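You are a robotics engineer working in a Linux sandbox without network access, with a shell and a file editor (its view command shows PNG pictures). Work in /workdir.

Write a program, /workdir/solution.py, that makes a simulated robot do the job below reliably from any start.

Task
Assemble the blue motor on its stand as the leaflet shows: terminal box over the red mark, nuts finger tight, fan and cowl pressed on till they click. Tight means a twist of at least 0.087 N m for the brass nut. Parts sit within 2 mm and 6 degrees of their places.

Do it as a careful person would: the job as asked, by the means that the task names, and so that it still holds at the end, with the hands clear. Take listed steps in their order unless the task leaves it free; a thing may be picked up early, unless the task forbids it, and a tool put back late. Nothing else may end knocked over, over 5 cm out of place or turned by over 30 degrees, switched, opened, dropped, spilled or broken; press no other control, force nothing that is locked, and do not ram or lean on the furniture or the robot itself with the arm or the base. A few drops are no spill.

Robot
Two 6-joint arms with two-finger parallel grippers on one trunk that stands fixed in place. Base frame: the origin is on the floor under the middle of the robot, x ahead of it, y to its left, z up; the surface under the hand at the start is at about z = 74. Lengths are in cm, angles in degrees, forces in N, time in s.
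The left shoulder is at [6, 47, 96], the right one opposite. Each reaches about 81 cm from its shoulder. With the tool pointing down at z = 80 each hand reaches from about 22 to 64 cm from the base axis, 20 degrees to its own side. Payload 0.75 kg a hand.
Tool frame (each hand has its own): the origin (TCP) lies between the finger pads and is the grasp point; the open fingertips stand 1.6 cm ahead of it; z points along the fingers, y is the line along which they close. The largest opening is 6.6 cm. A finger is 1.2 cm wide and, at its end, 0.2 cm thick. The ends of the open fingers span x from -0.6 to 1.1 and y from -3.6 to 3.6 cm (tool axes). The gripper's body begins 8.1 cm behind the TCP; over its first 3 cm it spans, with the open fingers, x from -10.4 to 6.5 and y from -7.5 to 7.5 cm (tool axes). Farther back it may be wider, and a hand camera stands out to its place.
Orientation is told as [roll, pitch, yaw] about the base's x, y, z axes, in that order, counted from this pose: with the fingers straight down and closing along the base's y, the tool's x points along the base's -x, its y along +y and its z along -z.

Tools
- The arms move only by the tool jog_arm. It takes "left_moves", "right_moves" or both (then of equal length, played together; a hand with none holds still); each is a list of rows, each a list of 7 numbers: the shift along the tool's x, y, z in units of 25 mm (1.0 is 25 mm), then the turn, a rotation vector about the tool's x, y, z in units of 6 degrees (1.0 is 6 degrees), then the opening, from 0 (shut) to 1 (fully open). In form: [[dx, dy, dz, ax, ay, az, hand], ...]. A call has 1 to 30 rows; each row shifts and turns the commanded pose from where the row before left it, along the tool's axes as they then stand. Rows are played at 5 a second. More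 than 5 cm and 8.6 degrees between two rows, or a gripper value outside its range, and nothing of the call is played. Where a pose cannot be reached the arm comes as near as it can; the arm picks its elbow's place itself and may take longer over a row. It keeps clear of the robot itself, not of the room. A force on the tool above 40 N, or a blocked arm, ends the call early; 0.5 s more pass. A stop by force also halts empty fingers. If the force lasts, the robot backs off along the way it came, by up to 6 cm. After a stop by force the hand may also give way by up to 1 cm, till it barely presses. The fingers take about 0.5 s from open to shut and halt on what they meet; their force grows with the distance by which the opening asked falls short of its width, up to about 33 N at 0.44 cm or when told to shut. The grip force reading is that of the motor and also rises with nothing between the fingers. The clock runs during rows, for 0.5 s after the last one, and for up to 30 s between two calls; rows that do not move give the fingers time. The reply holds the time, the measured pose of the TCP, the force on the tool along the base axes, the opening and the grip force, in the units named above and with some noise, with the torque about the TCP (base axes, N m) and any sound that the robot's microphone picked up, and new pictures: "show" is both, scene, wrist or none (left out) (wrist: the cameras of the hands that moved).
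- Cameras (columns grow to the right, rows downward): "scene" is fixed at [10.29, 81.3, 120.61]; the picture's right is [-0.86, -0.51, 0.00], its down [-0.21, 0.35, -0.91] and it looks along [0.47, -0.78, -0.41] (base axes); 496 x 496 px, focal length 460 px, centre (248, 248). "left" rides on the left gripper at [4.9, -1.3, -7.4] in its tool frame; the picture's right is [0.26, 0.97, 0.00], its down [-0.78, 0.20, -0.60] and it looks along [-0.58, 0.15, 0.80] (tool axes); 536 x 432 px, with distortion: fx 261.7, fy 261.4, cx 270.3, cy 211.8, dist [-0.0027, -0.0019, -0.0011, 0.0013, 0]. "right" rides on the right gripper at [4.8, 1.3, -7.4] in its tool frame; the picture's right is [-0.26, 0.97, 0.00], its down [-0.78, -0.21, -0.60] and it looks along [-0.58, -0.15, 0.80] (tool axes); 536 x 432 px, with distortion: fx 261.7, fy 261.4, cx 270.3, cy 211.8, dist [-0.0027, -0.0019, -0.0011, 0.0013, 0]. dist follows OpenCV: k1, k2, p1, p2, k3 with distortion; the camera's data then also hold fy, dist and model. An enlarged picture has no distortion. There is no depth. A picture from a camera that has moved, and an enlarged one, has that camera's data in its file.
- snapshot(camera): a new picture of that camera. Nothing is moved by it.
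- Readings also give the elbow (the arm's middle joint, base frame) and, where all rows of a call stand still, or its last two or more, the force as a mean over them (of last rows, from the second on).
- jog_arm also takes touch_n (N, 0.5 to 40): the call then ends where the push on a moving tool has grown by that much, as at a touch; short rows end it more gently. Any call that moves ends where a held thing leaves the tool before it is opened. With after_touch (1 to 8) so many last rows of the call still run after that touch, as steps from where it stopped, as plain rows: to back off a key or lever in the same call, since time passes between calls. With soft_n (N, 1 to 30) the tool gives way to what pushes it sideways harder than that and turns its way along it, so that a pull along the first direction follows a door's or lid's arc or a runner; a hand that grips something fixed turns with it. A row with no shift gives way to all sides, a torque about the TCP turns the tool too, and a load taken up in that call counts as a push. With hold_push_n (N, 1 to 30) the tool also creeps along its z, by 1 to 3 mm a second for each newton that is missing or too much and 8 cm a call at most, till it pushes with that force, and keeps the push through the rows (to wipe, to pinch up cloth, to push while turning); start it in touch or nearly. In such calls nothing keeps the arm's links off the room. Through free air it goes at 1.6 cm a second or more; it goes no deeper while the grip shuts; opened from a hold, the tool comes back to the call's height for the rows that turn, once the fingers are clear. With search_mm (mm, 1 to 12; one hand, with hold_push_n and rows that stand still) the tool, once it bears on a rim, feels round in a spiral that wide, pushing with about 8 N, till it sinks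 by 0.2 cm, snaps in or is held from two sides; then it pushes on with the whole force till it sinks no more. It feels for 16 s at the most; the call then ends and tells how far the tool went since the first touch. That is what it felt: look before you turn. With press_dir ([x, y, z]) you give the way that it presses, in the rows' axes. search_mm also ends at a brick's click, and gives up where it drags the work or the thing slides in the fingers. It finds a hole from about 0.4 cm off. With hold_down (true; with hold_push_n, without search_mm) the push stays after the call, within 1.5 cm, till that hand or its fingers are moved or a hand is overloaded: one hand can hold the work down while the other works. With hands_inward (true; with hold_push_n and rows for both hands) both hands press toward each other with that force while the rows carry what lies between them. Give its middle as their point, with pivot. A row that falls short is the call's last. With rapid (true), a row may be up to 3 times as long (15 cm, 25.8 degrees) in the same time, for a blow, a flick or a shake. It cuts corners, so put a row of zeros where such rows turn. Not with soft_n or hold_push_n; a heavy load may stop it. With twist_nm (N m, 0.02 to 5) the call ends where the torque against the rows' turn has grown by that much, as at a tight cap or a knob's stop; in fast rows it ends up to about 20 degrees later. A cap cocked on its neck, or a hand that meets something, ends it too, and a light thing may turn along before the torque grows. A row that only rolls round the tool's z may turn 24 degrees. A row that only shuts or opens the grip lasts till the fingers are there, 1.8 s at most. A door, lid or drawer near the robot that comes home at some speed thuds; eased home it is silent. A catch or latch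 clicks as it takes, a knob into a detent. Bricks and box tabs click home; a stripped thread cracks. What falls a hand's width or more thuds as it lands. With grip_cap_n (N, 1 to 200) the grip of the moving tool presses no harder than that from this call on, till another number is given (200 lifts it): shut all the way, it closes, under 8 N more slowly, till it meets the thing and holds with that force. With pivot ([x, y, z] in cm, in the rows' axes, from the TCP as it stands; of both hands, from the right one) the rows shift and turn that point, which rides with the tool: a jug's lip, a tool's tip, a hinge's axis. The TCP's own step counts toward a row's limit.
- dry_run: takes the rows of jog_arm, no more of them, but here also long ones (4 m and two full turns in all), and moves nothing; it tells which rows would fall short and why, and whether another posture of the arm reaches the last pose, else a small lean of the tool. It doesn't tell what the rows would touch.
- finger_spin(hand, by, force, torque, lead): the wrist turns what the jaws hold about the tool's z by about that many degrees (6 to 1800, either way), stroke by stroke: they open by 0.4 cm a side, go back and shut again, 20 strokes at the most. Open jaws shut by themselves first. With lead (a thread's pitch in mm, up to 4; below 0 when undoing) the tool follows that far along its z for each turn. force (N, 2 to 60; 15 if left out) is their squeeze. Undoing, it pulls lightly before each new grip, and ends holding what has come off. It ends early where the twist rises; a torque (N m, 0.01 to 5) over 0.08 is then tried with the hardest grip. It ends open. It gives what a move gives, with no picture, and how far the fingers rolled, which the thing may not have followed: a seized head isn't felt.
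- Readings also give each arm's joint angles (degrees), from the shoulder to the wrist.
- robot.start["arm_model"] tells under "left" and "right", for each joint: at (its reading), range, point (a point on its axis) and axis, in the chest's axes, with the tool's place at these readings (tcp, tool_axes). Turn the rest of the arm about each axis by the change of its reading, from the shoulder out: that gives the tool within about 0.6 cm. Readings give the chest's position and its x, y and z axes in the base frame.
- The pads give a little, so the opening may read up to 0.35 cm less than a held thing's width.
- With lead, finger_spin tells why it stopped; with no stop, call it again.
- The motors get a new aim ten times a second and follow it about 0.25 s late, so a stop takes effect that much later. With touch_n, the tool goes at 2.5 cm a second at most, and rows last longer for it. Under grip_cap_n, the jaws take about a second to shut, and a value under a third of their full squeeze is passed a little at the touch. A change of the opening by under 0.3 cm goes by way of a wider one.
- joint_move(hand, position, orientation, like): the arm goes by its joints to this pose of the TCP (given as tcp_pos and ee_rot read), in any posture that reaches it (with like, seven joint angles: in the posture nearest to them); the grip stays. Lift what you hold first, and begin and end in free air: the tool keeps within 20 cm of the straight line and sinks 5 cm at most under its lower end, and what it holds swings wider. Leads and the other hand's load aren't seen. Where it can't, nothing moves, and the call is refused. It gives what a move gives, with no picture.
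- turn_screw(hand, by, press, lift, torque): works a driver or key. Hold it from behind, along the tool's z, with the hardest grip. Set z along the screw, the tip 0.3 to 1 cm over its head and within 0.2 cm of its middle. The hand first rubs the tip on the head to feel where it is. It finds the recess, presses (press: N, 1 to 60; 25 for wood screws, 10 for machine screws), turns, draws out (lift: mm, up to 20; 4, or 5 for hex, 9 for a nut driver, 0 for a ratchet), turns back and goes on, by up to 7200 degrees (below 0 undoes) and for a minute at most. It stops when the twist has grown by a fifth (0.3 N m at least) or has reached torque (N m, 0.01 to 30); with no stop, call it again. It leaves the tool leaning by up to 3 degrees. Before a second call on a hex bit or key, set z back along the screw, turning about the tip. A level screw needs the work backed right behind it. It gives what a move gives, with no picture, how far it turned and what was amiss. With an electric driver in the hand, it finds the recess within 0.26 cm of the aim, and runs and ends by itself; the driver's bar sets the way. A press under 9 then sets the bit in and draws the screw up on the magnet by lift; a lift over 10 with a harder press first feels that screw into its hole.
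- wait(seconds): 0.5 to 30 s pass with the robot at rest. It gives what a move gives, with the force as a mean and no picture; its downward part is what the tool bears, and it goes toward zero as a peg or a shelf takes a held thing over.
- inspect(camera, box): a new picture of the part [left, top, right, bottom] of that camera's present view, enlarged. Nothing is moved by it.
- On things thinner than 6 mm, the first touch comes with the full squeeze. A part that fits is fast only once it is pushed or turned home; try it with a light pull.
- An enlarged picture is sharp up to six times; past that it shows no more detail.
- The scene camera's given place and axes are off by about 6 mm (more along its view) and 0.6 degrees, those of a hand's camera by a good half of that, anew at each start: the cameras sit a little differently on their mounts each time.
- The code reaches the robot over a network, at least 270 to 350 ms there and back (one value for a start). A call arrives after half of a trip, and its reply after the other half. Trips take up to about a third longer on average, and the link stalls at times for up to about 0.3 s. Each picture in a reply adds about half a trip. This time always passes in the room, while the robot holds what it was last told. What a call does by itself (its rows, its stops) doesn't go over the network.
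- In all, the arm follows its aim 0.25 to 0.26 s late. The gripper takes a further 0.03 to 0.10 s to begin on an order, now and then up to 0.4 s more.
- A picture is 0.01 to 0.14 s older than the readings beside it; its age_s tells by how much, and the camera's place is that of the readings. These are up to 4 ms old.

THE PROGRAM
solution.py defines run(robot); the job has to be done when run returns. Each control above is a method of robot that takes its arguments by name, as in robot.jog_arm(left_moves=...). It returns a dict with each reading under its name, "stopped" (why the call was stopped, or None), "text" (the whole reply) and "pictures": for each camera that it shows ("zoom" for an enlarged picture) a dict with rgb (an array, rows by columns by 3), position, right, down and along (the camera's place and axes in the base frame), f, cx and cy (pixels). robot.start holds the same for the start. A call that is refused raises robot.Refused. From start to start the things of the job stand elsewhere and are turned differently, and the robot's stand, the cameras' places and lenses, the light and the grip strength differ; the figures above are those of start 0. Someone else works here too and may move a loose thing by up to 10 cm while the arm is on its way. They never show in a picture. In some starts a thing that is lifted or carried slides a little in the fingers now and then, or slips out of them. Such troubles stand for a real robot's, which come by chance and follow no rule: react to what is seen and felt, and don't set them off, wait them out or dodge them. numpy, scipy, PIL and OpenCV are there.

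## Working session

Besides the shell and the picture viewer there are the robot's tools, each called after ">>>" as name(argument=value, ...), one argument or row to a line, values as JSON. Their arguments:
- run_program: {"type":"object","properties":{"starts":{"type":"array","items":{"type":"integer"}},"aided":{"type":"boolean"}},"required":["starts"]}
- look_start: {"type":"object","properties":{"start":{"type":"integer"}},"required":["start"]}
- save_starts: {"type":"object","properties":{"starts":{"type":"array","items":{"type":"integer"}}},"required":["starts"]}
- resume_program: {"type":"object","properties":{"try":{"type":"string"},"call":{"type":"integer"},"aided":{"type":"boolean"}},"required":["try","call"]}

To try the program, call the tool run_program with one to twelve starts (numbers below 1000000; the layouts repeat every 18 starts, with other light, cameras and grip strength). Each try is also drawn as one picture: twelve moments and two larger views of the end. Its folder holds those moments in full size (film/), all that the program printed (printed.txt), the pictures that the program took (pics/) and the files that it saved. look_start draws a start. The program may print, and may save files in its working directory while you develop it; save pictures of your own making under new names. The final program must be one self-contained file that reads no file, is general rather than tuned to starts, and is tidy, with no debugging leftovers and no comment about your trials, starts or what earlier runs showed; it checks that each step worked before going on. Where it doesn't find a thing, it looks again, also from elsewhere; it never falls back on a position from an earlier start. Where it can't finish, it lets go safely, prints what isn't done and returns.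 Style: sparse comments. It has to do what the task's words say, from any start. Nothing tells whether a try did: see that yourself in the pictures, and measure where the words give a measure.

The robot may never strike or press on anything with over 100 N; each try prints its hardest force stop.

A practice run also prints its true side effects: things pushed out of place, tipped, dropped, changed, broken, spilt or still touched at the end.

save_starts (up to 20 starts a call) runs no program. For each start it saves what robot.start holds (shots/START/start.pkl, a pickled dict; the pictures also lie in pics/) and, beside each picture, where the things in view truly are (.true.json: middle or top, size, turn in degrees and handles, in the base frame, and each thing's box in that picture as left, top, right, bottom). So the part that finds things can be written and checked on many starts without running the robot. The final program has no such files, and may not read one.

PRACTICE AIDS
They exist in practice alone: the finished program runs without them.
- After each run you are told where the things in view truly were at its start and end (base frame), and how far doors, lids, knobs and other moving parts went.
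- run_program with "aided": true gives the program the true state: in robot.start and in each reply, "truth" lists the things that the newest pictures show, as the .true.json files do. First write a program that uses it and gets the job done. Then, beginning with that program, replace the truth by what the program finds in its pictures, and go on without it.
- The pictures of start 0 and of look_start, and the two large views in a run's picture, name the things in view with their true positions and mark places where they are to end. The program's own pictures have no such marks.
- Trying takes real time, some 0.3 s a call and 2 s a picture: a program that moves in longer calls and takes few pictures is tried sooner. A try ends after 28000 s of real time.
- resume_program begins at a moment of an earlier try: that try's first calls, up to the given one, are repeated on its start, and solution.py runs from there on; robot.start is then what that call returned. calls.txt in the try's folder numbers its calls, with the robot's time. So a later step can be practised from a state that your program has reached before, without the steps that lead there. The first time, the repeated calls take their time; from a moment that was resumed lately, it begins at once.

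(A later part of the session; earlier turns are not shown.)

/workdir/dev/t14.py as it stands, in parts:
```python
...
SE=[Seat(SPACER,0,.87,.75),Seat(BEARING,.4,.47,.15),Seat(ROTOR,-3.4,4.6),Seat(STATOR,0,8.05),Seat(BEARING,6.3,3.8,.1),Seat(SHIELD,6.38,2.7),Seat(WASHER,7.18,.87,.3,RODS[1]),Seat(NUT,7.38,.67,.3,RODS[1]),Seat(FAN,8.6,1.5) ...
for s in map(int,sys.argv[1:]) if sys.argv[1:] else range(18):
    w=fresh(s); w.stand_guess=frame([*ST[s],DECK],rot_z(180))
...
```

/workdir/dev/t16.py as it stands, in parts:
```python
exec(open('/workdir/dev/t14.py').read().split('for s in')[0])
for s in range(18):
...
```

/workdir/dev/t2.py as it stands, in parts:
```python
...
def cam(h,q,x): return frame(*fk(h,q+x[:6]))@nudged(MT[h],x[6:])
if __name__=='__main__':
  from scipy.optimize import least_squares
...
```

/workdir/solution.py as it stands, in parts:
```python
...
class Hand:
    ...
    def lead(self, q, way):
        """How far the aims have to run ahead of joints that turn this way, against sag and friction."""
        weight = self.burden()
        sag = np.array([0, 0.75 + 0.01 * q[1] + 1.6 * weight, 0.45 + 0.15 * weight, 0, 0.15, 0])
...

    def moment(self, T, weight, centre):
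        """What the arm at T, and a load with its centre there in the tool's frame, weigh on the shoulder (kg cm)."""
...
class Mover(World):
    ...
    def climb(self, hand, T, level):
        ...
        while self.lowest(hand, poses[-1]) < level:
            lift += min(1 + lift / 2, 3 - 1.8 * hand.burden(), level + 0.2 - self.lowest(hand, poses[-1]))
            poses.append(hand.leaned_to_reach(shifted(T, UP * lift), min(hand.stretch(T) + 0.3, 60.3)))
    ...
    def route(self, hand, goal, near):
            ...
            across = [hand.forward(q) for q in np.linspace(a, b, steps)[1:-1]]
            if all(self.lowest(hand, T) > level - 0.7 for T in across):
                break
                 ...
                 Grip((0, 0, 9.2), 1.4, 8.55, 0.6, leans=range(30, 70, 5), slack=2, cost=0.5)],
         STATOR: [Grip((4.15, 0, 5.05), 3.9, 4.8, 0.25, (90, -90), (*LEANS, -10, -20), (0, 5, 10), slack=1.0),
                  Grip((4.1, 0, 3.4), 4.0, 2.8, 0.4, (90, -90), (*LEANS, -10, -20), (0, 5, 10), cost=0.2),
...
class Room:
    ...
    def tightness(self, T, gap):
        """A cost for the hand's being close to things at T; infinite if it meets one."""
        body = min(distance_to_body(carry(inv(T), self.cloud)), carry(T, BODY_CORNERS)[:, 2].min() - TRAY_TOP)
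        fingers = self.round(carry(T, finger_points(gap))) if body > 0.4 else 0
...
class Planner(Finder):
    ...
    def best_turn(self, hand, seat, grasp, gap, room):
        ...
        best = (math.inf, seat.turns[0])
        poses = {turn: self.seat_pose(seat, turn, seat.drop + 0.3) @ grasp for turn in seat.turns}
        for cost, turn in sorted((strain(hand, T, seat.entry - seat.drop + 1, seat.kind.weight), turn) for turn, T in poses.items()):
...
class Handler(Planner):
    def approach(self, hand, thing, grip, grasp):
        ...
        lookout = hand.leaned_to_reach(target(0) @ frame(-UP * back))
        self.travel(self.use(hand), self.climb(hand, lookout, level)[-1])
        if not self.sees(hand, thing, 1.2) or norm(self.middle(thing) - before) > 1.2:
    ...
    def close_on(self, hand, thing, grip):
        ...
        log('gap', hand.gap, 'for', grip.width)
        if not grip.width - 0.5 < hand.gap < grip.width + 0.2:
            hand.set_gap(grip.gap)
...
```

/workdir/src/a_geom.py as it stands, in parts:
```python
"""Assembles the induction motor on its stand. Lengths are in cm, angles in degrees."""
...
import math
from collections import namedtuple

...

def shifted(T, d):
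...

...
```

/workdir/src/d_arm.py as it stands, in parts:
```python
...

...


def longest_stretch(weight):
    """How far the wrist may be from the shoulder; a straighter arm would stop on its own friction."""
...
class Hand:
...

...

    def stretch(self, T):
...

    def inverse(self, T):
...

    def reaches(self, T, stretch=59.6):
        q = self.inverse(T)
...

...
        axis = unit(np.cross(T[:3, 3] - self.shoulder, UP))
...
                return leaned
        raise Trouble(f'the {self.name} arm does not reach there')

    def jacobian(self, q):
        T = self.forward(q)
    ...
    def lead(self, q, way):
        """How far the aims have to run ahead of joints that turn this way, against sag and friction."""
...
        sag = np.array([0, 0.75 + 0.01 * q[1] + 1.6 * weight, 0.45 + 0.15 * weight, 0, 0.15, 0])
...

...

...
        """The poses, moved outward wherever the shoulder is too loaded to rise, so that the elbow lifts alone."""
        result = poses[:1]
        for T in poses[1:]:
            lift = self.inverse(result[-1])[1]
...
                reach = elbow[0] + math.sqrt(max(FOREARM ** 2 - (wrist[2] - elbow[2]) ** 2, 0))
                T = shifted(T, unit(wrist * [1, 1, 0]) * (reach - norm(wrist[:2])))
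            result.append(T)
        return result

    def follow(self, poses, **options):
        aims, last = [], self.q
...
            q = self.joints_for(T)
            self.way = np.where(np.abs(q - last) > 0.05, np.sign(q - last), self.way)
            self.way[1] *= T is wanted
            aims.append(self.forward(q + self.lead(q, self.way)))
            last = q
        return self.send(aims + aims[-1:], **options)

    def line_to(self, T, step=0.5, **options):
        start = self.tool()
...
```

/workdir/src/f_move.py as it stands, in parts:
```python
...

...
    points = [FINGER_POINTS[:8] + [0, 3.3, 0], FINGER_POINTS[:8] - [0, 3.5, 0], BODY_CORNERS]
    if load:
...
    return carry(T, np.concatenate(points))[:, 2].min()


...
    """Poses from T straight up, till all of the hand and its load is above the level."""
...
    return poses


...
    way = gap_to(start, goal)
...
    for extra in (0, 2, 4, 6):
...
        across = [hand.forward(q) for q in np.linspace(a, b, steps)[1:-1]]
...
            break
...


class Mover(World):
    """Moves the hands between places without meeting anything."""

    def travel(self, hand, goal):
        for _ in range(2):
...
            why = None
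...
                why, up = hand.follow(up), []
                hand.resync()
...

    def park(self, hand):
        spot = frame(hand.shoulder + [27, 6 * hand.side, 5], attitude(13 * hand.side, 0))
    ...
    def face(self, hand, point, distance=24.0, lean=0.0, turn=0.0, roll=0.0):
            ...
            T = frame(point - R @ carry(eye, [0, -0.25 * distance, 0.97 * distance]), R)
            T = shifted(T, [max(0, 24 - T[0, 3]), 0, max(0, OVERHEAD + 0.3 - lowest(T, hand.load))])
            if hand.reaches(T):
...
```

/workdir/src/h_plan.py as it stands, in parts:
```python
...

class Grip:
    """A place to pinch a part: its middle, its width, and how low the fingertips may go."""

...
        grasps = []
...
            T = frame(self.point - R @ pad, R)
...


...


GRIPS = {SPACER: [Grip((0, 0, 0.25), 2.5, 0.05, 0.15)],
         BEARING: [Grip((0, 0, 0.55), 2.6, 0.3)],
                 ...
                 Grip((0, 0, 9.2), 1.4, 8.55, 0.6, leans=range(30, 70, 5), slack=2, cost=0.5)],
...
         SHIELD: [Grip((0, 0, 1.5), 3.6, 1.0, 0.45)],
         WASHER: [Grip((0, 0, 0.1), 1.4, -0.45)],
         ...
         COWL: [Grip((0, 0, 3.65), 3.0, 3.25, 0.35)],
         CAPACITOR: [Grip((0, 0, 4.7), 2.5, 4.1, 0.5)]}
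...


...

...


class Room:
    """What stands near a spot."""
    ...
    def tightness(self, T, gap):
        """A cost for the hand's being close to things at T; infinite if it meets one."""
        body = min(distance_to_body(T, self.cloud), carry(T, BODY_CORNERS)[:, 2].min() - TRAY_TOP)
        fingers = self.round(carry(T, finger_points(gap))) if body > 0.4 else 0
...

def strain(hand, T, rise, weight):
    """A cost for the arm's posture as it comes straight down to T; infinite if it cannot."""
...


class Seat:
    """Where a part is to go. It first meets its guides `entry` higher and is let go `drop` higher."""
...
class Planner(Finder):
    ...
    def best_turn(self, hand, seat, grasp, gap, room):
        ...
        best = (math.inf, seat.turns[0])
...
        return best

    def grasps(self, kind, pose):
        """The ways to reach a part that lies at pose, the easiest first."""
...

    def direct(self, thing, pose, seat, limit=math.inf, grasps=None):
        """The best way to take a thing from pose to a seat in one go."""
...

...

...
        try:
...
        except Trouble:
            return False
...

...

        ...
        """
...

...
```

```bash
cd /workdir
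python - <<'E'
p='src/a_geom.py'; s=open(p).read()
s=s.replace("import math\n","import heapq\nimport math\n",1)
s=s.replace("""def shifted(T, d):
    return frame(T[:3, 3] + d, T[:3, :3])""","""def shifted(T, d):
    return frame(d) @ T""")
open(p,'w').write(s)

p='src/d_arm.py'; s=open(p).read()
old=s[s.index("    def stretch(self"):s.index("    def jacobian")]
new='''    def wrist(self, T):
        return T[..., :3, 3] - WRIST * T[..., :3, 2] - self.shoulder

    def stretch(self, T):
        return np.linalg.norm(self.wrist(T), axis=-1)

    def inverse(self, T):
        """The joint angles for a pose, or for a stack of poses."""
        w, full = self.wrist(T), self.stretch(T)
        a, crook = norm(ELBOW), math.atan2(ELBOW[0], ELBOW[2])
        d = np.clip(full, 1, a + FOREARM - 0.01)
        bend = np.arccos((d * d - a * a - FOREARM ** 2) / (2 * a * FOREARM)) + crook
        lift = np.arccos(w[..., 2] / full) - np.arccos((d * d + a * a - FOREARM ** 2) / (2 * a * d)) - crook
        yaw = np.arctan2(w[..., 1], w[..., 0])
        cy, sy, cp, sp = (f(angle)[..., None] for angle in (yaw, lift + bend) for f in (np.cos, np.sin))
        out, y, up = cy * T[..., 0, :] + sy * T[..., 1, :], cy * T[..., 1, :] - sy * T[..., 0, :], T[..., 2, :]
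        x, z = cp * out - sp * up, sp * out + cp * up
        return np.degrees(np.stack([self.side * yaw, lift, bend, self.side * np.arctan2(y[..., 2], x[..., 2]),
                                    np.arccos(np.clip(z[..., 2], -1, 1)), self.side * np.arctan2(z[..., 1], -z[..., 0])], -1))

    def reaches(self, T, stretch=59.6):
        q = self.inverse(T)
        return (self.stretch(T) < stretch) & (T[..., 0, 3] > 21) & ((q > JOINT_LOW) & (q < JOINT_HIGH)).all(-1)

    def leaned_to_reach(self, T, stretch=59.9):
        """T, with the tool leaned about its tip as far as reaching it needs."""
        axis = unit(np.cross(T[:3, 3] - self.shoulder, UP))
        for lean in sorted(range(-70, 70), key=abs):
            leaned = nudged(T, np.r_[0, 0, 0, axis * lean])
            if self.reaches(leaned, stretch):
                return leaned
        raise Trouble(f'the {self.name} arm does not reach there')

'''
s=s.replace(old,new)
s=s.replace('''def longest_stretch''','''def weight_of(load):
    return load.kind.weight if load else 0.0


def longest_stretch''')
s=s.replace("weight = self.burden()","weight = weight_of(self.load)")
old=s[s.index("    def moment(self"):s.index("    def line_to")]
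new='''    def lifts(self, T, load):
        """Whether the shoulder can raise the arm and the load at T; its strength is a moment in kg cm."""
        wrist, tool, centre = (np.linalg.norm((T @ frame(point))[..., :2, 3] - self.shoulder[:2], axis=-1)
                               for point in (-WRIST * UP, 0 * UP, carry(load.local, UP * load.kind.height / 2)))
        elbow = norm(ELBOW) * np.sin(np.radians(self.inverse(T)[..., 1] + 11))
        return 0.8 * elbow + 1.01 * wrist + 0.36 * tool + load.kind.weight * centre < self.strength

    def spared(self, poses, load):
        """The poses, moved outward wherever the shoulder is too loaded to rise, so that the elbow lifts alone."""
        result = poses[:1]
        for T in poses[1:]:
            lift = self.inverse(result[-1])[1]
            if weight_of(load) and self.inverse(T)[1] < lift and not self.lifts(result[-1], load):
                elbow, wrist = rot_y(lift) @ ELBOW, self.wrist(T)
                reach = elbow[0] + math.sqrt(max(FOREARM ** 2 - (wrist[2] - elbow[2]) ** 2, 0))
                T = shifted(T, unit(wrist * [1, 1, 0]) * (reach - norm(wrist[:2])))
            result.append(T)
        return result

    def follow(self, poses, **options):
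        aims, last = [], self.q
        for wanted, T in zip(poses, self.spared([self.tool(), *poses], self.load)[1:]):
            q = self.joints_for(T)
            self.way = np.where(np.abs(q - last) > 0.05, np.sign(q - last), self.way)
            self.way[1] *= T is wanted
            aims.append(self.forward(q + self.lead(q, self.way)))
            last = q
        return self.send(aims + aims[-1:], **options)

'''
s=s.replace(old,new); open(p,'w').write(s)

p='src/f_move.py'; s=open(p).read()
old=s[s.index("class Mover"):s.index("    def park")]
new='''def lowest(T, load):
    points = [FINGER_POINTS[:8] + [0, 3.3, 0], FINGER_POINTS[:8] - [0, 3.5, 0], BODY_CORNERS]
    if load:
        points.append(carry(load.local, load.kind.cloud))
    return carry(T, np.concatenate(points))[:, 2].min()


def climb(hand, T, level, load):
    """Poses from T straight up, till all of the hand and its load is above the level."""
    poses, lift, weight = [T], 0, weight_of(load)
    stretch = max(min(hand.stretch(T) + 0.3, 60.3), longest_stretch(weight) + 0.6 - weight / 2)
    while lowest(poses[-1], load) < level:
        lift += min(1 + lift / 2, 3 - 2 * weight, level + 0.2 - lowest(poses[-1], load))
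        poses.append(hand.leaned_to_reach(shifted(T, UP * lift), stretch))
    return poses


def route(hand, start, goal, load):
    """The way up, and the way across and down again; a short way is taken at the height of its ends."""
    way = gap_to(start, goal)
    level = max(lowest(start, load), lowest(goal, load)) - 0.3 if norm(way[:2]) < 2.5 and norm(way[3:]) < 8 else OVERHEAD
    for extra in (0, 2, 4, 6):
        up, down = climb(hand, start, level + extra, load), climb(hand, goal, level + extra, load)
        a, b = hand.inverse(hand.spared(up, load)[-1]), hand.inverse(down[-1])
        steps = int(np.abs((b - a) / [3, 4, 5, 7, 7, 7]).max() * (1 + 1.5 * weight_of(load))) + 2
        across = [hand.forward(q) for q in np.linspace(a, b, steps)[1:-1]]
        if all(lowest(T, load) > level - 0.7 for T in across):
            break
    return up[1:], across + down[::-1]


class Mover(World):
    """Moves the hands between places without meeting anything."""

    def travel(self, hand, goal):
        for _ in range(2):
            up, onward = route(hand, hand.tool(), goal, hand.load)
            why = None
            if hand.drift > 20 and not weight_of(hand.load) and lowest(onward[0], hand.load) > OVERHEAD - 1:
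                why, up = hand.follow(up), []
                hand.resync()
            why = why or hand.follow(up + onward)
            self.forget_play(hand)
            if not why:
                return
        raise Trouble(f'the {hand.name} arm stopped: {why}')

'''
s=s.replace(old,new).replace("self.lowest(hand, T)","lowest(T, hand.load)"); open(p,'w').write(s)
p='src/i_pick.py'; s=open(p).read()
s=s.replace("self.climb(hand, lookout, level)","climb(hand, lookout, level, None)").replace("hand.burden()","weight_of(hand.load)")
s=s.replace("grip.width - 0.5 < hand.gap < grip.width + 0.2","grip.width - 0.5 < hand.gap < 1.05 * grip.width + 0.15")
s=s.replace('''    def sink(self''','''    def drag(self, hand, thing, grip, grasp, path):
        """Slides a thing along the bench through these poses."""
        if not (self.approach(hand, thing, grip, grasp) and self.close_on(hand, thing, grip)):
            return False
        hand.load, start, poses = None, hand.tool(), []
        held, z = inv(thing.local), start[2, 3] - 0.2
        for goal in (T @ held for T in path[1:]):
            way = gap_to(start, goal) * [1, 1, 0, 1, 1, 1]
            poses += [shifted(nudged(start, way * u), UP * (z - start[2, 3])) for u in (1 / 3, 2 / 3, 1)]
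            start = goal
        hand.follow(poses)
        T, hand.load = self.pose(thing), thing
        self.release(hand, grip, 'bench', frame([*T[:2, 3], BENCH], rot_z(heading(T[:, 0]))))
        return True

    def sink(self''')
open(p,'w').write(s)

p='src/h_plan.py'; s=open(p).read()
old=s[s.index("class Grip:"):s.index("GRIPS = ")]
new='''class Grip:
    """A place to pinch a part: its middle, its width, and how low the fingertips may go."""

    def __init__(self, point, width, floor, depth=0.25, yaws=ALL_ROUND, leans=LEANS, tilt=(0, 0, 0), ahead=0.0,
                 slack=0.9, cost=0.0):
        self.point, self.width, self.gap, self.cost = np.array(point, float), width, width + slack, cost
        grasps = []
        for lean, yaw in ((lean, yaw) for lean in leans for yaw in yaws):
            R = rot(tilt) @ attitude(yaw, lean)
            pad = np.array([0.3 + (0.3 * (depth < 0.5) + ahead) * math.sin(math.radians(lean)), 0, 1.58 - depth])
            T = frame(self.point - R @ pad, R)
            short = floor - carry(T, FINGER_POINTS[:6])[:, 2].min()
            grasps.append(shifted(T, UP * (short if ahead else max(0, short))))
        self.grasps = np.array(grasps)


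def stator_grip(side, outer, floor, roll, leans, cost=0.0):
    """One finger goes into the bore, the other outside; the hand rolls outward so that the stator cannot tip."""
    floor -= 0.0087 * roll * (outer - 2.1)
    return Grip(rot_z(side) @ [outer / 2 + 0.95, 0, floor + 0.25], outer - 1.95, floor, 0.25, (side + 90, side - 90), leans,
                rot_z(side) @ [0, roll, 0], 0.9, 1.2, cost)


'''
s=s.replace(old,new)
old=s[s.index("         STATOR: [Grip"):s.index("         SHIELD: [Grip")]
s=s.replace(old,"         STATOR: [stator_grip(0, 6.1, 4.2, 8, (18, 24, 30, 36, 42))],\n")
s=s.replace('''4.1, 0.5)]}
''','''4.1, 0.5)]}
SLIDING_GRIPS = [*GRIPS[STATOR], stator_grip(0, 6.1, 3.7, 3, (0,)), stator_grip(90, 4.6, 2.8, 2, (0,), 0.7),
                 *[stator_grip(side, 4.1, 4.1, 5, (0, 24, 42), 1.5) for side in (165, 195, 255, 285)]]
''')
old=s[s.index("def distance_to_body"):s.index("class Room")]
new='''def distance_to_body(T, points):
    """How near the gripper's body at T, or at each of a stack of poses, comes to the points."""
    local = ((points - T[..., None, :3, 3]) @ T[..., :3, :3])[..., None, :]
    out = np.maximum(np.maximum(BODY[:, 0] - local, local - BODY[:, 1]), 0)
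    return np.linalg.norm(out, axis=-1).min((-1, -2), initial=9)


'''
s=s.replace(old,new).replace("distance_to_body(carry(inv(T), self.cloud))","distance_to_body(T, self.cloud)")
old=s[s.index("def strain"):s.index("class Seat")]
new='''def strain(hand, T, rise, weight):
    """A cost for the arm's posture as it comes straight down to T; infinite if it cannot."""
    top, longest, q = shifted(T, UP * rise), longest_stretch(weight), np.abs(hand.inverse(T))
    cost = (np.degrees(np.arccos(np.minimum(-T[..., 2, 2], 1))) / 12 + (q[..., 3] + q[..., 5]) / 70 +
            np.maximum(30 - q[..., 4], 0) / 10 + np.maximum(hand.stretch(top) + 1.8 - longest, 0) / 4)
    return np.where((T[..., 2, 2] < -0.45) & hand.reaches(top, longest) & hand.reaches(T, longest), cost, math.inf)


'''
s=s.replace(old,new)
old=s[s.index("        poses = {turn: self.seat_pose"):s.index("    def direct(")]
new='''        poses = np.array([self.seat_pose(seat, turn, seat.drop + 0.3) for turn in seat.turns]) @ grasp
        costs = strain(hand, poses, seat.entry - seat.drop + 1.5, seat.kind.weight)
        for i in np.argsort(costs):
            if costs[i] < best[0]:
                best = min(best, (costs[i] + room.tightness(poses[i], gap), seat.turns[i]))
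        return best

    def grasps(self, kind, pose):
        """The ways to reach a part that lies at pose, the easiest first."""
        found = [Plan(grip.cost + cost, hand, grip, grasp) for hand in self.hands.values() for grip in GRIPS[kind]
                 for grasp, cost in zip(grip.grasps, strain(hand, pose @ grip.grasps, 2.5, kind.weight)) if cost < math.inf]
        return sorted(found, key=lambda plan: plan.cost)

'''
s=s.replace(old,new)
s+='''
    def solids(self, things):
        return np.concatenate([upright_cylinders(t.kind, self.pose(t)) for t in things] + [np.zeros((0, 5))])

    def can_haul(self, hand, thing, grasp, pose, goal):
        """Whether a heavy thing gets from pose to goal, clear of all else, with what the shoulder can lift."""
        load = Thing(thing.kind, hand.name, inv(grasp))
        try:
            up, onward = route(hand, pose @ grasp, goal @ grasp, load)
        except Trouble:
            return False
        poses = np.array(hand.spared([pose @ grasp] + up + onward, load))
        solids = self.solids([self.stand] + [t for t in self.things if t is not thing and t.kind.span > 2])
        clear = [distance_to_cylinders(carry(T @ load.local, thing.kind.cloud), solids).min() for T in poses[:len(up)]]
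        lifts = hand.inverse(poses)[:, 1]
        return (min(clear) > min(1.5, clear[0] - 0.1) and hand.reaches(poses, longest_stretch(thing.kind.weight) + 0.6).all()
                and norm(poses[-1] - onward[-1]) < 0.01 and (hand.lifts(poses[-1], load) or lifts.min() < lifts[-1] - 1.5))

    def sliding_plan(self, thing, seat):
        """How the stator is slid along the bench to where one arm can lift it onto its seat.

        Returns the legs as (plan, poses) and the light things that lie in its way.
        """
        start, (low, _), stand = self.pose(thing), self.bench, self.pose(self.stand)[:3, 3]
        first = np.minimum(np.ceil((low + [5.5, 7] - start[:2, 3]) / 2), 0).astype(int)
        last = np.maximum((stand[:2] + [5, 14] - start[:2, 3]) // 2, 0).astype(int)
        size = (*(last - first + 1), 24)
        cells = np.array([nudged(start, np.r_[2 * (first + (i, j)), 0, 0, 0, 15 * k]) for i, j, k in np.ndindex(size)])
        cells, home = cells.reshape(*size, 4, 4), (*map(int, -first), 0)

        def clearance(solids):
            return np.min([(np.linalg.norm((cells @ [x, y, 0, 1])[..., None, :2] - solids[:, :2], axis=-1) -
                            solids[:, 2] - radius).min(-1) for x, y, radius, _, _ in thing.kind.bulk], axis=0)

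        light = {t: clearance(self.solids([t])) for t in self.things if t.kind in (SHIELD, COWL, CAPACITOR, FAN)}
        fixed = clearance(np.r_[self.solids([self.stand] + [t for t in self.things if t is not thing and t not in light]),
                                np.reshape(self.trays, (-1, 5))])
        toll = np.where(fixed < min(1, fixed[home]), math.inf, 0.1 + 0.1 * np.maximum(2.5 - fixed, 0))
        for clear in light.values():
            toll += 0.5 * (clear < min(1.2, clear[home])) + 0.05 * np.clip(2.5 - clear, 0, 2)
        tall = np.concatenate([carry(self.pose(t), t.kind.cloud) for t in self.motor()])
        tall = tall[tall[:, 2] > DECK + 3][::5]

        holds, there = [], Room(self, stand, thing)
        for hand, grip in ((hand, grip) for hand in self.hands.values() for grip in SLIDING_GRIPS):
            for grasp in grip.grasps:
                tools = cells @ grasp
                cost = strain(hand, tools, 3, 0.3) + toll
                near = (cost < math.inf) & (np.linalg.norm(tools[..., :2, 3] - stand[:2], axis=-1) < 21)
                cost[near] += np.where(distance_to_body(tools[near], tall) < 1.5, math.inf, 0)
                lift, goal = np.full(size, math.inf), None
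                if grip in GRIPS[STATOR]:
                    seating, turn = self.best_turn(hand, seat, grasp, grip.width + 0.2, there)
                    goal = self.seat_pose(seat, turn, seat.entry + 2.3)
                    easy = hand.lifts(tools, Thing(STATOR, hand.name, inv(grasp)))
                    high = hand.inverse(tools)[..., 1] < hand.inverse(goal @ grasp)[1] - 2
                    lift = np.where(easy | high, cost + seating + 0.7 * ~easy + np.maximum(4 - fixed, 0) / 4, math.inf)
                holds.append((Plan(grip.cost, hand, grip, grasp, seat), cost, lift, goal))

        moves = [(i, j, 0, math.hypot(i, j)) for i in (-1, 0, 1) for j in (-1, 0, 1) if i or j] + [(0, 0, 1, 1), (0, 0, -1, 1)]
        queue, came = [(0.0, ('rest', 0, home), None)], {}
        while queue:
            spent, state, before = heapq.heappop(queue)
            if state in came:
                continue
            came[state] = before
            mode, n, cell = state
            if mode == 'lift':
                plan, _, _, goal = holds[n]
                if self.can_haul(plan.hand, thing, plan.grasp, cells[cell], goal):
                    break
                continue
            if mode == 'rest':
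                ways = [(extra, (kind, m, cell)) for m, (plan, cost, lift, _) in enumerate(holds)
                        for extra, kind in ((2 + plan.cost + cost[cell] / 2, 'slide'), (lift[cell], 'lift'))]
            else:
                ways = [(0, ('rest', 0, cell))]
                for i, j, k, length in moves:
                    to = (cell[0] + i, cell[1] + j, (cell[2] + k) % 24)
                    if 0 <= to[0] < size[0] and 0 <= to[1] < size[1]:
                        ways.append((length * (toll[to] + 0.01 * holds[n][1][to]), ('slide', n, to)))
            for extra, after in ways:
                if extra < math.inf and after not in came:
                    heapq.heappush(queue, (spent + float(extra), after, state))
        else:
            raise Trouble('the stator cannot be brought within reach')
        legs, passed = [], []
        while state:
            mode, n, cell = state
            if mode != 'rest':
                passed.insert(0, cell)
            elif passed:
                legs, passed = [(plan, passed)] + legs, []
            plan, state = holds[n][0], came[state]
        in_way = [t for t, clear in light.items()
                  if any(clear[cell] < min(1.2, clear[home]) for _, passed in legs for cell in passed)]
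        return [(plan, [cells[cell] for cell in passed]) for plan, passed in legs], in_way
'''
open(p,'w').write(s)
E
cat > dev/t17.py <<'E'
exec(open('/workdir/dev/t14.py').read().split('for s in')[0])
def world(s):
    w=fresh(s); w.stand_guess=frame([*ST[s],DECK],rot_z(180))
    for n,c,yaw in truth_of(s):
        k=K[n]; T=frame([*c[:2],k.levels[0]],rot_z(yaw-90))
        if k is STATOR: T=T@frame([-.83,-1.46,0])
        if k is ROTOR and s<2: T=frame(c,rot_z(90 if s==0 else -84)@rot_y(90))@frame([0,0,-6.75])
        w.things.append(Thing(k,'bench',T))
    w.trays=[(*w.middle(t)[:2],3.2,BENCH,TRAY_TOP) for t in w.things if t.kind.span<2]
    c=np.concatenate([carry(w.pose(t),t.kind.cloud)[:,:2] for t in w.things]); w.bench=c.min(0),c.max(0)
    return w
if __name__=='__main__':
  for s in map(int,sys.argv[1:]) if sys.argv[1:] else range(18):
    w=world(s); t0=time.time()
    for seat in SE[:3]:
        t=next(t for t in w.things if t.kind is seat.kind and t.anchor=='bench'); t.anchor,t.local='stand',frame(seat.point)
    t=next(t for t in w.things if t.kind is STATOR)
    try: legs,way=w.sliding_plan(t,Seat(STATOR,0,8.05,.9))
    except Trouble: print(s,'XXXX','%.0fs'%(time.time()-t0)); continue
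    f=lambda T:'(%d,%d,%d)'%(*T[:2,3],heading(T[:,0]))
    print(s,f(t.local),*['%s%d/g%d>%s'%(p.hand.name[0].upper(),angle_between(p.grasp[:3,2],-UP),SLIDING_GRIPS.index(p.grip),f(P[-1])) for p,P in legs],[x.kind.name for x in way],'%.0fs'%(time.time()-t0),flush=True)
E
timeout 550 python dev/t17.py
```

```text
0 XXXX 2s
1 (57,-21,179) R25/g0>(57,-21,179) [] 5s
2 (54,-5,116) R25/g0>(36,6,-168) L19/g0>(36,6,-168) ['end shield'] 7s
3 (53,-25,137) R25/g0>(53,-25,137) [] 3s
4 (44,-7,-34) R3/g1>(32,-19,-34) R42/g0>(32,-19,-34) [] 8s
5 (57,-8,116) R30/g0>(35,5,-168) L19/g0>(35,5,-168) [] 8s
6 (56,-18,52) R2/g2>(36,-4,52) L25/g0>(36,-4,52) ['end shield'] 7s
7 (49,-12,100) R42/g0>(49,-12,100) [] 9s
8 (54,-16,-8) R5/g6>(52,-20,111) R30/g0>(52,-20,111) [] 4s
9 (47,-21,127) R19/g0>(47,-21,127) [] 2s
10 (50,-30,-134) R19/g0>(50,-30,-134) [] 5s
11 (58,0,85) R42/g4>(36,6,175) L19/g0>(36,6,175) ['end shield'] 5s
12 (59,-22,-163) R3/g1>(59,-22,-178) R36/g0>(59,-22,-178) [] 5s
13 XXXX 4s
14 (55,-25,83) R3/g1>(51,-25,128) R19/g0>(51,-25,128) [] 4s
15 (58,-19,-169) R3/g1>(58,-19,176) R42/g0>(58,-19,176) [] 6s
16 (57,-12,102) R2/g2>(55,-12,117) R36/g0>(55,-12,117) [] 2s
17 (57,-4,146) R25/g0>(33,3,-169) L19/g0>(33,3,-169) ['end shield'] 5s
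```

```bash
cd /workdir && wc -l src/*.py && ls dev runs | head -120
```

```text
  219 src/a_geom.py
  167 src/b_parts.py
  145 src/c_vision.py
  233 src/d_arm.py
  191 src/e_world.py
   85 src/f_move.py
  135 src/g_survey.py
  287 src/h_plan.py
  120 src/i_pick.py
    4 src/z_main.py
 1586 total
dev:
eng.py
hooks.py
ld.py
lib0.py
map.py
meas.py
mont.py
off.py
ov.py
stand0.py
steps.py
t1.py
t10.py
t11.py
t12.py
t13.py
t14.py
t15.py
t16.py
t17.py
t2.py
t3.py
t4.py
t5.py
t6.py
t7.py
t8.py
t9.py
x1.py
x2.py
x3.py
x4.py
x5.py
x6.py
x7.py
x8.py

runs:
002_start0
003_start2
004_start2
005_start2
006_start2
007_start0
007_start10
007_start4
008_start4
009_start4
010_start4
011_start4
012_start4
013_start4
014_start4
015_start4
016_start4
017_start4
018_start4
019_start4
020_start4
021_start4
022_start4
023_start4
024_start4
025_start4
026_start4
027_start4
028_start4
029_start4
030_start4
031_start4
032_start4
033_start4
034_start4
035_start4
036_start4
037_start4
```

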